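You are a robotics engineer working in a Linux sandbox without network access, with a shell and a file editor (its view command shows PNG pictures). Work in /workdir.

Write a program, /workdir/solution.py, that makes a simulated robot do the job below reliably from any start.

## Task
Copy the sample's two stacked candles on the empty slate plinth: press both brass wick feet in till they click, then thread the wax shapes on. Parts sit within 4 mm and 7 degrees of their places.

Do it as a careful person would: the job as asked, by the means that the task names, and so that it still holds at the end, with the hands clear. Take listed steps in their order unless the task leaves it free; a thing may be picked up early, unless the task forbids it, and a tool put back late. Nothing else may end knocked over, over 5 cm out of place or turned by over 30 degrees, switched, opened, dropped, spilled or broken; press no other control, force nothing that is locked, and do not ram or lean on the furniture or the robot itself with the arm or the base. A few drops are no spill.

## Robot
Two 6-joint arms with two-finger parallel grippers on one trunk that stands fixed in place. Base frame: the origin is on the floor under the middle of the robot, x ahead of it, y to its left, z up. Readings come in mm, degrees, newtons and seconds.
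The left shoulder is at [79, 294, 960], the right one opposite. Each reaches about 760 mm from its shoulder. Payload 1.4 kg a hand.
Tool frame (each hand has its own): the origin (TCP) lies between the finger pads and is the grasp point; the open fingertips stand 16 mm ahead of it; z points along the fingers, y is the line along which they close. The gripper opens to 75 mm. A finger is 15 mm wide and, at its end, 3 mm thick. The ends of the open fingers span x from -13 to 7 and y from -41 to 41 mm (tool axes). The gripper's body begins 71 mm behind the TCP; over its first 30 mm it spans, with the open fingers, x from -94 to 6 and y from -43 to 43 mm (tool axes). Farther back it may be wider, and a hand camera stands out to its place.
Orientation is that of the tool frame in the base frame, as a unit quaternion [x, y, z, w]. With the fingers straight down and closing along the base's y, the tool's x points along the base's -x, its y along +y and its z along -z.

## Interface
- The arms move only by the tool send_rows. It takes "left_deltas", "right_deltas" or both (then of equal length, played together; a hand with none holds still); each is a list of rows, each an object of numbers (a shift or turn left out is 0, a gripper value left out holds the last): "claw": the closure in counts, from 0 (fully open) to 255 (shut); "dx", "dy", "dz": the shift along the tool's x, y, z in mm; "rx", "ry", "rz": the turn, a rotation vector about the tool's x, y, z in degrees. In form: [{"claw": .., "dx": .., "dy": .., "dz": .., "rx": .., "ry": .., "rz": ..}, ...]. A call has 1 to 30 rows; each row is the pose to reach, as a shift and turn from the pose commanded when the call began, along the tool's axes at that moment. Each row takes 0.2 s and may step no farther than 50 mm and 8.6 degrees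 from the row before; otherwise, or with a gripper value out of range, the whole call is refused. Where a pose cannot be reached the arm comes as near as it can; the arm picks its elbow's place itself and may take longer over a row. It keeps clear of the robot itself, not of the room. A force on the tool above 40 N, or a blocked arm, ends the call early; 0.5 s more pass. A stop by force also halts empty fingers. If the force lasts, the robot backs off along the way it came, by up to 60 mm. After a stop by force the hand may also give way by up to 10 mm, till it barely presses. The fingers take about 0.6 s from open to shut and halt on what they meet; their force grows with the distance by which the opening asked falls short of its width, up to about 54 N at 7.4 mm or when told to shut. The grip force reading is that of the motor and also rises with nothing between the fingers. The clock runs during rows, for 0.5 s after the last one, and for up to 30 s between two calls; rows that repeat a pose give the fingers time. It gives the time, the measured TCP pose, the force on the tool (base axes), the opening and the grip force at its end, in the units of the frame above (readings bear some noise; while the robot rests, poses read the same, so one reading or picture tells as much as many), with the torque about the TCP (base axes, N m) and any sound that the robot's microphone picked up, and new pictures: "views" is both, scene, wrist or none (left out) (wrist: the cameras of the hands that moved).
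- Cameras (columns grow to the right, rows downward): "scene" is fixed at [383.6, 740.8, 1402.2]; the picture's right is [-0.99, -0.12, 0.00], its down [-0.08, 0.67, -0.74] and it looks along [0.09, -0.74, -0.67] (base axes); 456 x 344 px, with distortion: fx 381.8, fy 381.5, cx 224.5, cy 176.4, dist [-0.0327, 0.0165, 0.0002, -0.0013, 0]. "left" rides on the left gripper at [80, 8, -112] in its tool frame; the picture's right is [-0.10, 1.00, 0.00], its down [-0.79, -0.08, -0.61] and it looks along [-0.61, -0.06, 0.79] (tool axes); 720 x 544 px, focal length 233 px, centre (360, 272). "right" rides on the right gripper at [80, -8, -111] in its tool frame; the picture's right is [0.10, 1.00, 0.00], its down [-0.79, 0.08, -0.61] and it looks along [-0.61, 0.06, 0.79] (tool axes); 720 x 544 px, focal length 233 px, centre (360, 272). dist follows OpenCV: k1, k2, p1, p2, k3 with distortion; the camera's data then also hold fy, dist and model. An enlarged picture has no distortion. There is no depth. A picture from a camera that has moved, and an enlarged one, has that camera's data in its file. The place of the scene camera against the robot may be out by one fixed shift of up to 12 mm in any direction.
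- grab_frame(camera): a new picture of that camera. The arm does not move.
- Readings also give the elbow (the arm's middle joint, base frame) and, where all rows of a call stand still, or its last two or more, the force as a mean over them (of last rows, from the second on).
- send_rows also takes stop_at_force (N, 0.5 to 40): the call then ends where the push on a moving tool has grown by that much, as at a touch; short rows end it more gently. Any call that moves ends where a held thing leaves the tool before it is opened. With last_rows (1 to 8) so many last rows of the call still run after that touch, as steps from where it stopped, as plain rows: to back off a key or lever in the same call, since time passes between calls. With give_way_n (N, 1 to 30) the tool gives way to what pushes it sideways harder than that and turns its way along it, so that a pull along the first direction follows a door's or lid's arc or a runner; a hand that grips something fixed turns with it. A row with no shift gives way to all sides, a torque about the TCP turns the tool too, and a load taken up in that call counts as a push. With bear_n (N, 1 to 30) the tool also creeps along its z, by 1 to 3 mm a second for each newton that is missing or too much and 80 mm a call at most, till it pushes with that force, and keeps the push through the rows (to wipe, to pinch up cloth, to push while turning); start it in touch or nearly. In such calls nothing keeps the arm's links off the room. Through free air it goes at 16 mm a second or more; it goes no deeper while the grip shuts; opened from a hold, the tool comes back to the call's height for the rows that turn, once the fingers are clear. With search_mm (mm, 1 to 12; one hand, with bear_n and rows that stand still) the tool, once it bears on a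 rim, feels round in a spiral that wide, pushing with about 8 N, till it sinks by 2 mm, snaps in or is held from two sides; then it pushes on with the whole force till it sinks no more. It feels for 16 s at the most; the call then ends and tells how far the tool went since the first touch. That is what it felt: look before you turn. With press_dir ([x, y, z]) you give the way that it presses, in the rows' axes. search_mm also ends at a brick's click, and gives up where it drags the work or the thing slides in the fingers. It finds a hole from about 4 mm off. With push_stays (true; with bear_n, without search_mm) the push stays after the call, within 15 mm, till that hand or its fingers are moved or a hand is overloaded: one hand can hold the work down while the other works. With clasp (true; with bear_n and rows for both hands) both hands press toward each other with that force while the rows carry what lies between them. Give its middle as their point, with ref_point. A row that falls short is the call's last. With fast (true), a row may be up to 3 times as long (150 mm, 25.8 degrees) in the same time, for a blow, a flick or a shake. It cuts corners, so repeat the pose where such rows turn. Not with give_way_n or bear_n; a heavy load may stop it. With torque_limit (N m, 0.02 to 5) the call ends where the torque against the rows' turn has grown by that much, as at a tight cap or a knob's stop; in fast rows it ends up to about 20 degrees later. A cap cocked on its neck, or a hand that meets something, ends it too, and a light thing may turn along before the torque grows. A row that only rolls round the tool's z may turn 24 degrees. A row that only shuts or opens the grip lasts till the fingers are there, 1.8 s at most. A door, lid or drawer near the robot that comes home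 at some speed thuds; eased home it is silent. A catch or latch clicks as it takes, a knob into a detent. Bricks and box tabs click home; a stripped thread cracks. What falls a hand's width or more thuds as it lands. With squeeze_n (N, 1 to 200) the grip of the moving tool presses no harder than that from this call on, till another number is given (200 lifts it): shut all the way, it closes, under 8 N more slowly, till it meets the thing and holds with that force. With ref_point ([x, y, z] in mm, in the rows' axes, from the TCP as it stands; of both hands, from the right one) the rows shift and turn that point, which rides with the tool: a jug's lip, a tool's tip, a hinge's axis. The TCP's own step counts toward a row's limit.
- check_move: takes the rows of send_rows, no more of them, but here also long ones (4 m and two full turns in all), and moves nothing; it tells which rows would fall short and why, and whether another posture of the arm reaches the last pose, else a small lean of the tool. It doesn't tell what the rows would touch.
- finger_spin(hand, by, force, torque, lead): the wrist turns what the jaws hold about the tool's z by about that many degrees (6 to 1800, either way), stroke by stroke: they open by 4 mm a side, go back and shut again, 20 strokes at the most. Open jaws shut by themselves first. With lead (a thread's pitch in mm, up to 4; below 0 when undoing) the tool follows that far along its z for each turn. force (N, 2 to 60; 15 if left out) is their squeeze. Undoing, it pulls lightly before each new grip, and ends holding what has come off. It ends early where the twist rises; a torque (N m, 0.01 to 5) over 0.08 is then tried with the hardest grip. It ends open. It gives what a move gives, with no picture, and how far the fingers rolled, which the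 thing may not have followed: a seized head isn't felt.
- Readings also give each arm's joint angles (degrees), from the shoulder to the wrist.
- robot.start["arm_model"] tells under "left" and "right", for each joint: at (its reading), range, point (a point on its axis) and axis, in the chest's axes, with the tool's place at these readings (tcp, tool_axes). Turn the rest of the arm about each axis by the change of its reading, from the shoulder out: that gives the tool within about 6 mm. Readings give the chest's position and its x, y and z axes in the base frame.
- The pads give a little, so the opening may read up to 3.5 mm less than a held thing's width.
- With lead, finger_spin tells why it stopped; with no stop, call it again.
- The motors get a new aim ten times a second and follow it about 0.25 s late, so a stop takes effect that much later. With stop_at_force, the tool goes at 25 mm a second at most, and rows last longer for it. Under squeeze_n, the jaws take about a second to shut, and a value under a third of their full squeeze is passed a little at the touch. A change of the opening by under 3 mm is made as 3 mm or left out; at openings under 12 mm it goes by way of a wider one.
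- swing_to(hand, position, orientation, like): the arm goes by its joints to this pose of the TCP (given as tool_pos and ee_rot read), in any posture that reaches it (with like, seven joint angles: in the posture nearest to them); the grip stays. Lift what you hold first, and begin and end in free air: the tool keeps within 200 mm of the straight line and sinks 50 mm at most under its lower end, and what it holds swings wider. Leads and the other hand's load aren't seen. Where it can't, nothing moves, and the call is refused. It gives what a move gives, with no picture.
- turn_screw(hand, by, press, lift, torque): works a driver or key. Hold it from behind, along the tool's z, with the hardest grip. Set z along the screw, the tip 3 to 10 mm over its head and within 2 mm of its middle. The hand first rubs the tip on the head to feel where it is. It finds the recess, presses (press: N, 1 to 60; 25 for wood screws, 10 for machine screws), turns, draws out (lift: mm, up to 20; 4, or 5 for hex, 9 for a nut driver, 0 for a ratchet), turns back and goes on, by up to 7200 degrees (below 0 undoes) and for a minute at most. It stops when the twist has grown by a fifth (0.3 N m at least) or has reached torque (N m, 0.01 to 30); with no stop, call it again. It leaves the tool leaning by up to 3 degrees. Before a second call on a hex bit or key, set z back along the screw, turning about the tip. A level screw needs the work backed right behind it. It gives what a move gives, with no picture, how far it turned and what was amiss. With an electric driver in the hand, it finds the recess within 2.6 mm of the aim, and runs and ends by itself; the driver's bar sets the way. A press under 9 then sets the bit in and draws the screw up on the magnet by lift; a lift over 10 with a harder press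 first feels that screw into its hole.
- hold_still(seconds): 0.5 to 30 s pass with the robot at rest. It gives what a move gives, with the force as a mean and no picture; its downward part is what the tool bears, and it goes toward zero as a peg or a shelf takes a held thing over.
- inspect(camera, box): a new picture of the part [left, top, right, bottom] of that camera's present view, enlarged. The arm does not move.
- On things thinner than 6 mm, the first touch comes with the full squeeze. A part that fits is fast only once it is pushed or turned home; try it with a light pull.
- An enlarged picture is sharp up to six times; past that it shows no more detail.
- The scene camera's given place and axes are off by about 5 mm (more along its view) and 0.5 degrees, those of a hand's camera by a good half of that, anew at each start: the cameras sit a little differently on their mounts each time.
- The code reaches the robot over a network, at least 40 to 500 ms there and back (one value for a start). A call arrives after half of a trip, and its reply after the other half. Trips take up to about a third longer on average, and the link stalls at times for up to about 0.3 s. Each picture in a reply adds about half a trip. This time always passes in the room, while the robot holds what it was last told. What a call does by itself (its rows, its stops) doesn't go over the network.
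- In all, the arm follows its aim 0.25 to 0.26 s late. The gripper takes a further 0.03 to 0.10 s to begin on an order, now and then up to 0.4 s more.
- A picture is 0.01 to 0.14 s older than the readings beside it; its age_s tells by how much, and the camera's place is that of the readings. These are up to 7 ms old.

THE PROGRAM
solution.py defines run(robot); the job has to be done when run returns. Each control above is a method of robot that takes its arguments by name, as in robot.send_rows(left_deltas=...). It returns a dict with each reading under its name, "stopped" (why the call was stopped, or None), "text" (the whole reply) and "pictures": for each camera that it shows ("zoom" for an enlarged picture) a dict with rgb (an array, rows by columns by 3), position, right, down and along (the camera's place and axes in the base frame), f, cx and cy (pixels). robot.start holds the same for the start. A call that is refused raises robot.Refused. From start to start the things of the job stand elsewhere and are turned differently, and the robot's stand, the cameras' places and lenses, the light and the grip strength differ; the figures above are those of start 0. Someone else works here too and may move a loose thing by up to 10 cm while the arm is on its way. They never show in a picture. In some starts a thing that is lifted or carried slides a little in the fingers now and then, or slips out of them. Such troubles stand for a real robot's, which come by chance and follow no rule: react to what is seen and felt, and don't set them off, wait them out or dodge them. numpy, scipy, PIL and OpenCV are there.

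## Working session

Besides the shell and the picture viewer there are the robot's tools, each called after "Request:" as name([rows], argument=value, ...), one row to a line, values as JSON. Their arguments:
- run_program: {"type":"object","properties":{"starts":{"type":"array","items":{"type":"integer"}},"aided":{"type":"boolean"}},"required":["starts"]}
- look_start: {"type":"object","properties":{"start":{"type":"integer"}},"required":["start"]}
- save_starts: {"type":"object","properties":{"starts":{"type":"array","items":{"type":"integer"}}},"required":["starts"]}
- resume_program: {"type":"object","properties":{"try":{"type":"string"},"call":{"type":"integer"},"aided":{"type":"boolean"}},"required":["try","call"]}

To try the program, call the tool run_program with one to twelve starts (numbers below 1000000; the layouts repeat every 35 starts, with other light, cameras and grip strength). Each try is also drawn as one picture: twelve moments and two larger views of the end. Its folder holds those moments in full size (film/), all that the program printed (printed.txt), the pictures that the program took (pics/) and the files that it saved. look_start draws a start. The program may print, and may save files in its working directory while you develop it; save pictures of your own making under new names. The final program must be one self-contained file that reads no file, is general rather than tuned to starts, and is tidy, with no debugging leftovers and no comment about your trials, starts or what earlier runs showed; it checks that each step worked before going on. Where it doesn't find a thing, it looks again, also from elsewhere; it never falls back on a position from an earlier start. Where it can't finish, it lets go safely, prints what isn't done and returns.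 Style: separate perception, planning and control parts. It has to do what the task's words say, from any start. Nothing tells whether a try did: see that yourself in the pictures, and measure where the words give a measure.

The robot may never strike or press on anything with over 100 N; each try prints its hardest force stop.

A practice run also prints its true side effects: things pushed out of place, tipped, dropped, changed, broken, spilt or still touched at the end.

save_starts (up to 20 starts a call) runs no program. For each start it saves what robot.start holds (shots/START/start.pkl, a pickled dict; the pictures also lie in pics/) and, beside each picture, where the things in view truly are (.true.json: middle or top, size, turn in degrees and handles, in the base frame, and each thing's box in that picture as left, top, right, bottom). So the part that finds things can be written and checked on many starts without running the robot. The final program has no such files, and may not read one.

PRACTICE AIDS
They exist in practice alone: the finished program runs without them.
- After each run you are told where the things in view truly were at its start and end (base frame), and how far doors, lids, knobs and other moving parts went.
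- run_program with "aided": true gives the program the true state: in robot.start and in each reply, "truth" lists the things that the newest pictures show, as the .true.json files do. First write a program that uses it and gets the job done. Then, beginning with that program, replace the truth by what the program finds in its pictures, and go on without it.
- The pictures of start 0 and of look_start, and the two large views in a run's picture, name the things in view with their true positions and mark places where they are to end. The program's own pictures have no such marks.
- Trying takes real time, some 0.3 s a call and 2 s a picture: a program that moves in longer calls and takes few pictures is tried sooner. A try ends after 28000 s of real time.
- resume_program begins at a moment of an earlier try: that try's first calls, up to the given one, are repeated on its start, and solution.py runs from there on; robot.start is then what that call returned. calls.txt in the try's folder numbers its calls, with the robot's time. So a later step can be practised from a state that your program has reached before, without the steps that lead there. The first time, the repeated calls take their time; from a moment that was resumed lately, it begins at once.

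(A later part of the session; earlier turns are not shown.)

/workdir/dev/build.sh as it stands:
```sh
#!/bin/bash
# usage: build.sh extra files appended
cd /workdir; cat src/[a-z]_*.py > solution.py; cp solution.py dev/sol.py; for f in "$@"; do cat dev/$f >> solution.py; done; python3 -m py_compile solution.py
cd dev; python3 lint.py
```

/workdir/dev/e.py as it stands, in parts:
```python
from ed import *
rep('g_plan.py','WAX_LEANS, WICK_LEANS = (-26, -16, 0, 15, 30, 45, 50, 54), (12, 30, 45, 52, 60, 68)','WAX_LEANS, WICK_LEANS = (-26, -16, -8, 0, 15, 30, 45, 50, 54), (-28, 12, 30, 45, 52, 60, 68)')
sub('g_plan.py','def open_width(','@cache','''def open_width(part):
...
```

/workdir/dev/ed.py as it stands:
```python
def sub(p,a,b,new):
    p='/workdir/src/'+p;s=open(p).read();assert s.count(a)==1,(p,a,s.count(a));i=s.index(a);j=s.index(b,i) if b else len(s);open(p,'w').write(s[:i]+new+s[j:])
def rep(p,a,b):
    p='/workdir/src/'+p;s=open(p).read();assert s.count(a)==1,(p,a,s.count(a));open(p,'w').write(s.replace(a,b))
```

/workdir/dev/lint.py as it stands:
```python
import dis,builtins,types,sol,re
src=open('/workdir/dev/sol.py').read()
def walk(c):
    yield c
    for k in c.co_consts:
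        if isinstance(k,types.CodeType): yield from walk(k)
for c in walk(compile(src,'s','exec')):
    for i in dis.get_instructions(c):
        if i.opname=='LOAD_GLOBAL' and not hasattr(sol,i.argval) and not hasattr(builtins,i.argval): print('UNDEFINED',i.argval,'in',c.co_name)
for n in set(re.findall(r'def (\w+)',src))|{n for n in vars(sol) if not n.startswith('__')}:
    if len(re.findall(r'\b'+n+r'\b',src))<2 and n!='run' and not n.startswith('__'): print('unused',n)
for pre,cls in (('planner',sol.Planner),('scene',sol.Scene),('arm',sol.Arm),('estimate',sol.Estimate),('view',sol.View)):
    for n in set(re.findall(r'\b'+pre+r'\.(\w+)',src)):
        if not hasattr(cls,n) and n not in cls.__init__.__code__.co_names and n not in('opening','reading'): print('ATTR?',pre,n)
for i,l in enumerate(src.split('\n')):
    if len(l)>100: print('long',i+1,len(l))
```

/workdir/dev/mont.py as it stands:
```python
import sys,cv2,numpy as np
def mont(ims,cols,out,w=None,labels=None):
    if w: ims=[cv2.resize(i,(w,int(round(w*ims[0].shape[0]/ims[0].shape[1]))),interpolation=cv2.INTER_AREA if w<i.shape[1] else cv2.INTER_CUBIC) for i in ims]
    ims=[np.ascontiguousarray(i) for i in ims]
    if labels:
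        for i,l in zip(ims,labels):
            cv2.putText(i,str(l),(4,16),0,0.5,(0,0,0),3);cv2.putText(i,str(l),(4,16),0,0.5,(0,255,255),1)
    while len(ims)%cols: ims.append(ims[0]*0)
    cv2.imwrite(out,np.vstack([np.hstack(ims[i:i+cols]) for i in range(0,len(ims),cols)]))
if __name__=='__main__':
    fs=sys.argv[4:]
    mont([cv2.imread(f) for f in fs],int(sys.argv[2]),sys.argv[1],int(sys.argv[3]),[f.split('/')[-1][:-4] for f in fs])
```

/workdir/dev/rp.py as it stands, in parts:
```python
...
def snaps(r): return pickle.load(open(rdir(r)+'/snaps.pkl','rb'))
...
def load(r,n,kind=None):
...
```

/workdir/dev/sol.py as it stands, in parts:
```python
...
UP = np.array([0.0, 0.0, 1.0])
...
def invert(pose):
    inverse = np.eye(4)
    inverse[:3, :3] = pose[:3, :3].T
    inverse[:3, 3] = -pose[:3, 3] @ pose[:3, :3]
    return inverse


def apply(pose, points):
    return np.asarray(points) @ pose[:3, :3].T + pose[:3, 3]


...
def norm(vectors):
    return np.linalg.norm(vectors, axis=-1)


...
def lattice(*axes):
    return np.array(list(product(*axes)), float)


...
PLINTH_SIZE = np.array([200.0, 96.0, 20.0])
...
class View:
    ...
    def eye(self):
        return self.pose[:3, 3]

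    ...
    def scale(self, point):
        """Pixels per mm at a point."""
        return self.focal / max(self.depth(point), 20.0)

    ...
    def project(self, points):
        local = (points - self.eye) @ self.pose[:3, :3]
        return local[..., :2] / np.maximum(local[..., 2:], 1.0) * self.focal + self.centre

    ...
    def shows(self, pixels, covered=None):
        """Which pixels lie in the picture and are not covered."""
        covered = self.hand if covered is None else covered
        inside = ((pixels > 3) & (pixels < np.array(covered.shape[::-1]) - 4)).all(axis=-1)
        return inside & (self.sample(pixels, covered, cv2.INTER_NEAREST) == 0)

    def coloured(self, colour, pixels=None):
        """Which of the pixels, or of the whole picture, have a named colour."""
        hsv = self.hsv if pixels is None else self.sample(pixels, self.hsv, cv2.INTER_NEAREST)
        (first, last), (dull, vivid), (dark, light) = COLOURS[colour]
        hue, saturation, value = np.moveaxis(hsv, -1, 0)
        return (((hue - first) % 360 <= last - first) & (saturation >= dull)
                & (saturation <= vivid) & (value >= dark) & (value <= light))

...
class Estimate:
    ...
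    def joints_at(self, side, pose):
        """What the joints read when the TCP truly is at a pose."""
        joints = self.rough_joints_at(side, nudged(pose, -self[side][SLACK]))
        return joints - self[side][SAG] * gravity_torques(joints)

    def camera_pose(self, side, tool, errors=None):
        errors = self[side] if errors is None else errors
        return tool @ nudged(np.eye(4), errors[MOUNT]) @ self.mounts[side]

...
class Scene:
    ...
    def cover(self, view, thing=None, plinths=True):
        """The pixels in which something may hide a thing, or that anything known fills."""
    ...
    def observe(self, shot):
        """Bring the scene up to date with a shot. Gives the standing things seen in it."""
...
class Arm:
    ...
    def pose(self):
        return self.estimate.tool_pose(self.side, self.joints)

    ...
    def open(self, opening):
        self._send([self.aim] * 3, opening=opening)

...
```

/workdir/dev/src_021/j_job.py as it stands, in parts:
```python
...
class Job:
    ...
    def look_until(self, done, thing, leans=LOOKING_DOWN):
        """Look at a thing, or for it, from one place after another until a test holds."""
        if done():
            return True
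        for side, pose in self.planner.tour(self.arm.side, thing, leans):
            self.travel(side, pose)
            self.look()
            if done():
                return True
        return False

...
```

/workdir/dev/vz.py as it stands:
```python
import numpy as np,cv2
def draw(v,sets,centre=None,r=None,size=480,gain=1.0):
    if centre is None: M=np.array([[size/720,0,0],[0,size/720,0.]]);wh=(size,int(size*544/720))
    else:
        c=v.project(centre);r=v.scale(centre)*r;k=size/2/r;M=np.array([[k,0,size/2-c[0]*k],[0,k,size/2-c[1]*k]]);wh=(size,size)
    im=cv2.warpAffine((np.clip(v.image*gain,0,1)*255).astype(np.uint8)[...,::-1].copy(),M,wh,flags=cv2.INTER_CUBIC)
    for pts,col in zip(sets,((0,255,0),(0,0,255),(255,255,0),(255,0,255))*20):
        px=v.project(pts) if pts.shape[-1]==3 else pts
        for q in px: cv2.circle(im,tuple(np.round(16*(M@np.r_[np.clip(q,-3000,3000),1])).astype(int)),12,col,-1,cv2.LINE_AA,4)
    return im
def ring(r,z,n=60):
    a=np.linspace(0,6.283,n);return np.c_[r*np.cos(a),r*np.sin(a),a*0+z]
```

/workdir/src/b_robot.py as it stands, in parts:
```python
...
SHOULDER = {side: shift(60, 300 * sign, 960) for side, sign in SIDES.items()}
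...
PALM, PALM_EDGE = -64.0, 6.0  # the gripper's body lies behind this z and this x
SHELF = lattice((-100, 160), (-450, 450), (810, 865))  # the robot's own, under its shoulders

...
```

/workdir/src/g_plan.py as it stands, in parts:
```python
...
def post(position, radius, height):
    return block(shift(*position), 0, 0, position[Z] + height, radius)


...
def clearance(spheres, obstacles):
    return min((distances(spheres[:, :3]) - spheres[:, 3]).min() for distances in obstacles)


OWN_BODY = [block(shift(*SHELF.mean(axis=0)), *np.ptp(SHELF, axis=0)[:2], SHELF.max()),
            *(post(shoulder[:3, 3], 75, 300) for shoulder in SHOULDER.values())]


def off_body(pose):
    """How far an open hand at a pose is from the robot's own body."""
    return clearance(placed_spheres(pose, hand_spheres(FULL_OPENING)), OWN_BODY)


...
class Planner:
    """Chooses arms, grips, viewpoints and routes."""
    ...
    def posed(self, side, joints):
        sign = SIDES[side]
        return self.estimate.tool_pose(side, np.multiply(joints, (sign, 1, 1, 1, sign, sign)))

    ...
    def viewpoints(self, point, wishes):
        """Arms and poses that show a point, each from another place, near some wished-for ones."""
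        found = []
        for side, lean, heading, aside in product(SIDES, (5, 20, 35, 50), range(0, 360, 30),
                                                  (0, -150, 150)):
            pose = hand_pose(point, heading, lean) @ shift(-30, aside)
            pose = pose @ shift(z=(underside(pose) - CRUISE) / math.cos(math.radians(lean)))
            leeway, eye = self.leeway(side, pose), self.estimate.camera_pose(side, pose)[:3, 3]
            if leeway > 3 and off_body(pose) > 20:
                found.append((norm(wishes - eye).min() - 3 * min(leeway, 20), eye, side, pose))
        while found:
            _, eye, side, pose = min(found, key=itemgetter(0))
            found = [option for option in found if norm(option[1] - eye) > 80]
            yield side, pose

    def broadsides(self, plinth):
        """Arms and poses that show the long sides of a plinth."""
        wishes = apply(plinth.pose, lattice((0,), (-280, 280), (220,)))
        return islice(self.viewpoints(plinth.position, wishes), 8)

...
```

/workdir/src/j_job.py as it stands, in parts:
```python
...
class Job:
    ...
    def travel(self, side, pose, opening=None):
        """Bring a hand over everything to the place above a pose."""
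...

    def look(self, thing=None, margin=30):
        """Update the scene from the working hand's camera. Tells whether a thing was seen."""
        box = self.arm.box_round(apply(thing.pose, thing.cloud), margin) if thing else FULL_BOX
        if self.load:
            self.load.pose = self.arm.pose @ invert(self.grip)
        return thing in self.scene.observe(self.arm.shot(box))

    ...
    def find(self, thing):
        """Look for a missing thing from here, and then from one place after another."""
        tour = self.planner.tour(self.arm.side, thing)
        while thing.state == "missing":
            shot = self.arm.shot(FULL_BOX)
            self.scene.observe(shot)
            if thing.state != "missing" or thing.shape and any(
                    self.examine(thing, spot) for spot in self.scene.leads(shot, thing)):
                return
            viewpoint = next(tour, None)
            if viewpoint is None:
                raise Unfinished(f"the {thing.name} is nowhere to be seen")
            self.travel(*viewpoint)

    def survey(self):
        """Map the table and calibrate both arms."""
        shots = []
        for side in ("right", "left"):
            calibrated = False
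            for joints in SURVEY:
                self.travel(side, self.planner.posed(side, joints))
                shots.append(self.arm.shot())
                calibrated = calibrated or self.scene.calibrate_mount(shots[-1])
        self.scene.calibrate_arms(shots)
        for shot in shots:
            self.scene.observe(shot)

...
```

```bash
cd /workdir/dev && cat o1.py; cat > t.py <<'E'
from rp import *
np.set_printoptions(precision=2,suppress=True,linewidth=200)
ims=[]
for n in sorted(k[0] for k in snaps('23.20') if k[1]=='observe'):
    sc,sh,_=load('23.20',n,'observe')
    r=sc.observe(sh)
    if sc.plinth not in r: continue
    view=sc.view(sh);pose=sc.plinth.pose;covered=sc.cover(view,sc.plinth)
    facing = np.sign(apply(invert(pose), view.eye)[Y])
    side, heights = (facing * PLINTH_SIZE[Y] / 2,), (7, 10, 13)
    middle = view.project(apply(pose, lattice(range(-30, 31, 5), side, heights)))
    ends = view.project(apply(pose, lattice((-70, -55, 55, 70), side, heights)))
    outside = abs(apply(invert(pose), view.eye)[Y]) - PLINTH_SIZE[Y] / 2
    width = 12 * view.scale(pose[:3, 3]) * outside / norm(view.eye - pose[:3, 3])
    print(n,view.eye,facing,view.shows(np.vstack([middle, ends]), covered).mean(),width,view.coloured("slate", ends).mean(),view.coloured("slate", middle).mean())
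    im=sh.picture['rgb'].copy();im[covered>0]=im[covered>0]*0.6+np.array([0,0,90])
    for p in np.vstack([middle,ends]): cv2.circle(im,tuple(np.round(p).astype(int)),1,(255,0,0),-1)
    ims.append(im)
cv2.imwrite('a.png',np.hstack(ims[-1:]+ims[-3:-2])[...,::-1])
E
python3 t.py
```

```text
from rp import *
ims=[];L=[]
for a in sys.argv[1:]:
    r,n=a.split(':');n=int(n);sc,sh,_=load(r,n,'observe');v=sc.view(sh)
    ts=[t for t in sc.things if t.pose is not None and t.state!='missing' and v.depth(t.position)>30]
    A=np.vstack([v.project(outl(v,t.cloud,t.pose)) for t in ts])
    seen=sc.observe(sh);v=sc.view(sh)
    B=[np.vstack([v.project(outl(v,t.cloud,t.pose)) for t in seen])] if seen else []
    ims.append(draw(v,[A]+B,size=int(os.environ.get('S',520))));L.append(a)
mont(ims,min(len(ims),int(os.environ.get('C',3))),'a.png',labels=L)
6 [ 176.96 -144.07 1108.95] 1.0 1.0 1.2971778431078353 0.8333333333333334 0.8717948717948718
8 [ 443.21 -227.56 1142.  ] -1.0 0.8823529411764706 1.6732585594107559 1.0 1.0
10 [ 317.8  -104.45 1106.15] -1.0 1.0 -0.7277595477147727 1.0 1.0
12 [ 371.43   -7.16 1146.42] -1.0 1.0 0.7298452119577066 1.0 0.5384615384615384
20 [ 219.81  411.41 1119.32] 1.0 0.8823529411764706 1.373992436961164 0.4166666666666667 0.3076923076923077
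22 [ 173.79  138.67 1116.24] 1.0 1.0 2.185622887433962 0.5 0.5384615384615384
24 [ 437.49  226.17 1150.99] -1.0 0.8235294117647058 1.4465232801578274 0.6666666666666666 0.02564102564102564
26 [ 312.6    97.57 1111.56] -1.0 1.0 -2.0039855705755194 1.0 1.0
28 [ 375.49    0.28 1151.87] -1.0 0.8823529411764706 0.6595375048074499 1.0 0.6153846153846154
38 [ 31.89  86.18 982.19] 1.0 0.0 15.225086051107295 1.0 1.0
```

View /workdir/dev/a.png

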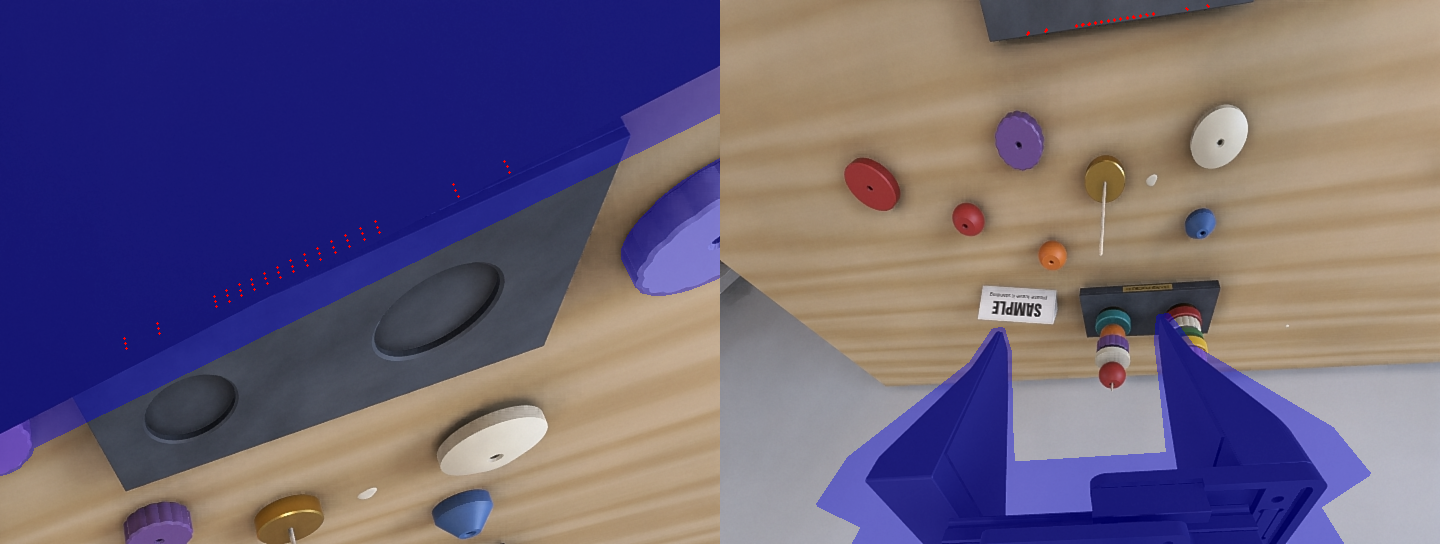

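View /workdir/runs/023_start20/film.png

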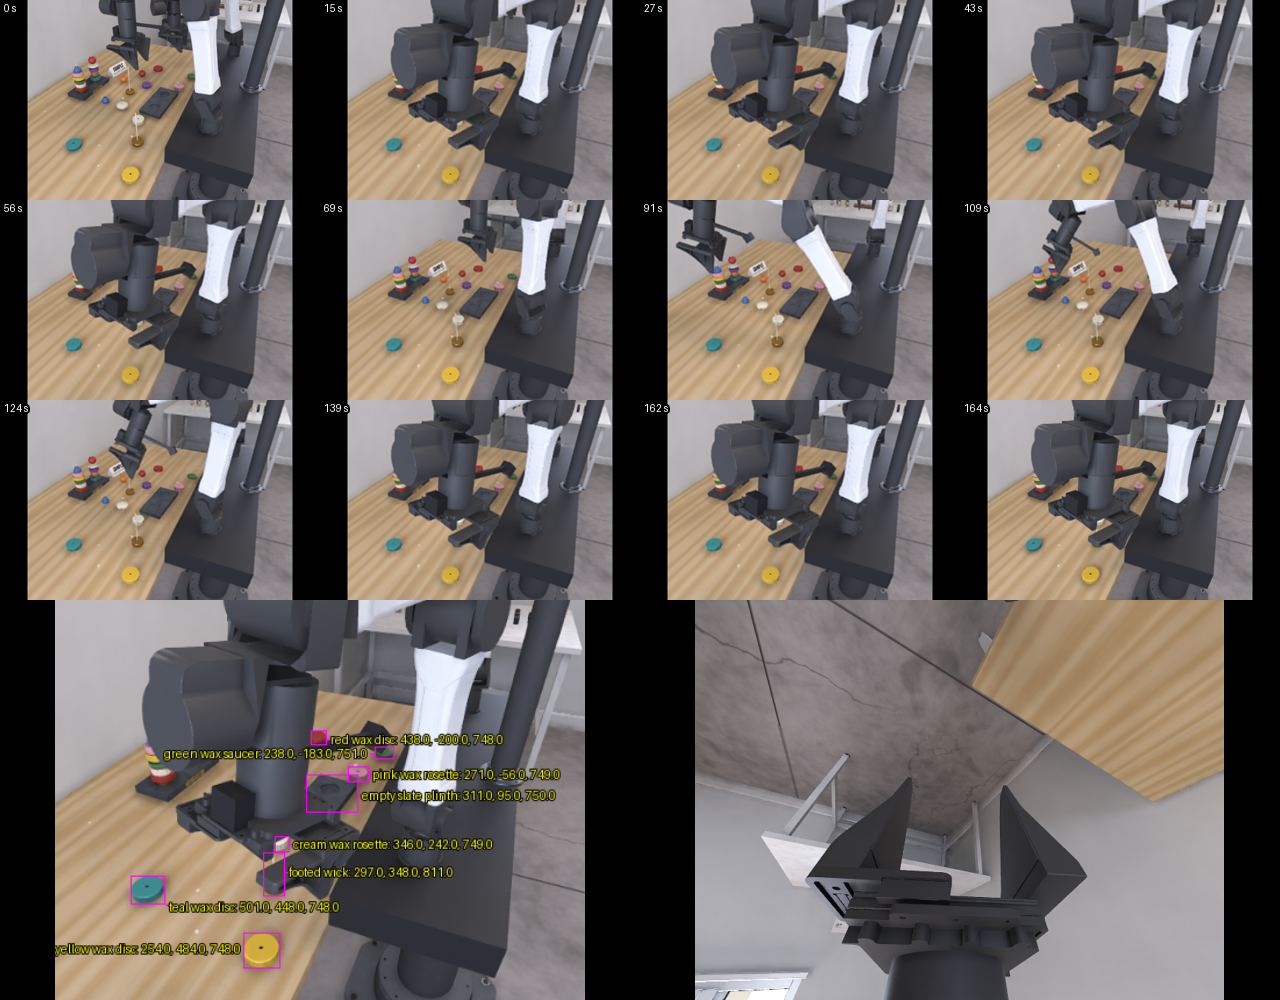

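```bash
cd /workdir/dev && python3 - <<'E'
from ed import *
rep('g_plan.py','''            *(post(shoulder[:3, 3], 75, 300) for shoulder in SHOULDER.values())]
''','''            *(post(shoulder[:3, 3], 75, 300) for shoulder in SHOULDER.values()),
            post(TRUNK, 90, 600)]
''')
rep('b_robot.py','''SHELF = lattice(''','''TRUNK = np.array([-60.0, 0.0, 865.0])
SHELF = lattice(''')
rep('g_plan.py','''            if leeway > 3 and off_body(pose) > 20:
                found''','''            sight = np.linspace((*eye, 0), (*point, 70), 20)
            if leeway > 3 and off_body(pose) > 20 and clearance(sight, OWN_BODY) > 0:
                found''')
rep('j_job.py','''    def look(self, thing=None''','''    def visit(self, viewpoint):
        """Bring a hand as near to a viewpoint as it gets."""
        with suppress(Setback):
            self.travel(*viewpoint)

    def look(self, thing=None''')
s=open('/workdir/src/j_job.py').read()
s=s.replace("            self.travel(*viewpoint)\n\n    def survey","            self.visit(viewpoint)\n\n    def survey")
s=s.replace("            self.travel(*viewpoint)\n            self.look(plinth)","            self.visit(viewpoint)\n            self.look(plinth)")
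s=s.replace("self.travel(side, self.planner.posed(side, joints))","self.visit((side, self.planner.posed(side, joints)))")
s=s.replace("def visit(self, viewpoint)","def visit(self, side, pose)").replace("self.travel(*viewpoint)","self.travel(side, pose)").replace("self.visit(viewpoint)","self.visit(*viewpoint)").replace("self.visit((side, self.planner.posed(side, joints)))","self.visit(side, self.planner.posed(side, joints))")
open('/workdir/src/j_job.py','w').write(s)
E
./build.sh w.py; grep -n "visit" ../src/j_job.py; cat > t.py <<'E'
from rp import *
np.set_printoptions(precision=1,suppress=True,linewidth=200)
sc,sh,_=load('23.20',38)
sc.observe(sh);pl=Planner(sc)
for s,p in pl.broadsides(sc.plinth):
    print(s,p[:3,3],sc.estimate.camera_pose(s,p)[:3,3],sc.estimate.joints_at(s,p),off_body(p))
for pt in ((200,0,740),(200,450,740),(180,300,740),(230,130,740)):
    pt=np.array(pt,float);print(pt,[(s,sc.estimate.camera_pose(s,p)[:3,3]) for s,p in islice(pl.viewpoints(pt,pt+280*UP),3)])
E
python3 t.py
```

```text
36:    def visit(self, side, pose):
63:            self.visit(*viewpoint)
71:                self.visit(side, self.planner.posed(side, joints))
86:            self.visit(*viewpoint)
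left [196.4 -15.9 937.2] [  99.1   47.5 1015.3] [-68.    8.5 103.8  49.6 -10.9 -37.2] 45.97777380739012
left [156.1  53.6 937.2] [ 103.5  157.2 1015.3] [-69.  -10.5 122.9  45.7  -1.8  -9.4] 53.39164331776345
right [218.3  43.4 936.9] [112.7 -24.4 978.2] [ 71.4   6.1 109.7  33.5  21.7  38.4] 48.583338875559775
right [271.4  74.1 937.2] [ 178.8   13.8 1009.6] [61.8 26.9 79.1 53.9  9.8 32.6] 106.91184527578348
left [318.9  94.  936.5] [ 227.   100.3 1042. ] [-35.1  16.6  94.2  63.3  -1.8 -35.8] 164.3205693520039
left [455.9 107.  936.5] [ 449.7   15.1 1042. ] [ -22.    36.1   65.6   78.3   -3.7 -112.8] 257.864999418359
left [455.9  81.1 936.5] [ 462.2  173.  1042. ] [-31.6  46.5  47.8  81.    5.3  57.5] 257.864999418359
left [455.9 133.9 937.2] [ 462.2  250.  1015.3] [-20.3  31.6  72.2  66.8  19.7  67.6] 256.0180402382954
[200.   0. 740.] []
[200. 450. 740.] []
[180. 300. 740.] []
[230. 130. 740.] []
```

```bash
cd /workdir/dev && python3 - <<'E'
from ed import *
sub('g_plan.py','''            sight = np.linspace''','''        while found:''','''            past_shelf = np.interp(SHELF.max(), (point[Z], eye[Z]), (point[X], eye[X]))
            hidden = max(SHELF[:, X].max() + 50 - past_shelf, 0)
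            if leeway > 3 and off_body(pose) > 30:
                cost = norm(wishes - eye).min() - 3 * min(leeway, 20) + 6 * hidden
                found.append((cost, eye, side, pose))
''')
E
./build.sh w.py; python3 t.py
```

```text
left [196.4 -15.9 937.2] [  99.1   47.5 1015.3] [-68.    8.5 103.8  49.6 -10.9 -37.2] 45.97777380739012
left [156.1  53.6 937.2] [ 103.5  157.2 1015.3] [-69.  -10.5 122.9  45.7  -1.8  -9.4] 53.39164331776345
right [271.4  74.1 937.2] [ 178.8   13.8 1009.6] [61.8 26.9 79.1 53.9  9.8 32.6] 106.91184527578348
right [218.3  43.4 936.9] [112.7 -24.4 978.2] [ 71.4   6.1 109.7  33.5  21.7  38.4] 48.583338875559775
left [318.9  94.  936.5] [ 227.   100.3 1042. ] [-35.1  16.6  94.2  63.3  -1.8 -35.8] 164.3205693520039
left [455.9 107.  936.5] [ 449.7   15.1 1042. ] [ -22.    36.1   65.6   78.3   -3.7 -112.8] 257.864999418359
left [455.9  81.1 936.5] [ 462.2  173.  1042. ] [-31.6  46.5  47.8  81.    5.3  57.5] 257.864999418359
left [455.9 133.9 937.2] [ 462.2  250.  1015.3] [-20.3  31.6  72.2  66.8  19.7  67.6] 256.0180402382954
[200.   0. 740.] [('right', array([ 242.7,  -61.9, 1034.9])), ('left', array([ 244.9,   65.3, 1042. ])), ('left', array([ 283.4,  131.9, 1015.3]))]
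[200. 450. 740.] [('left', array([ 234.1,  378.5, 1042. ])), ('left', array([ 285. ,  309.7, 1042. ])), ('left', array([ 343.8,  371. , 1042. ]))]
[180. 300. 740.] [('left', array([ 344. ,  303.5, 1042. ])), ('left', array([ 265. ,  159.7, 1042. ])), ('left', array([ 323.8,  221. , 1042. ]))]
[230. 130. 740.] [('left', array([ 274.9,  195.3, 1042. ])), ('left', array([ 185.1,   64.7, 1042. ])), ('left', array([ 164.7,  174.9, 1042. ]))]
```

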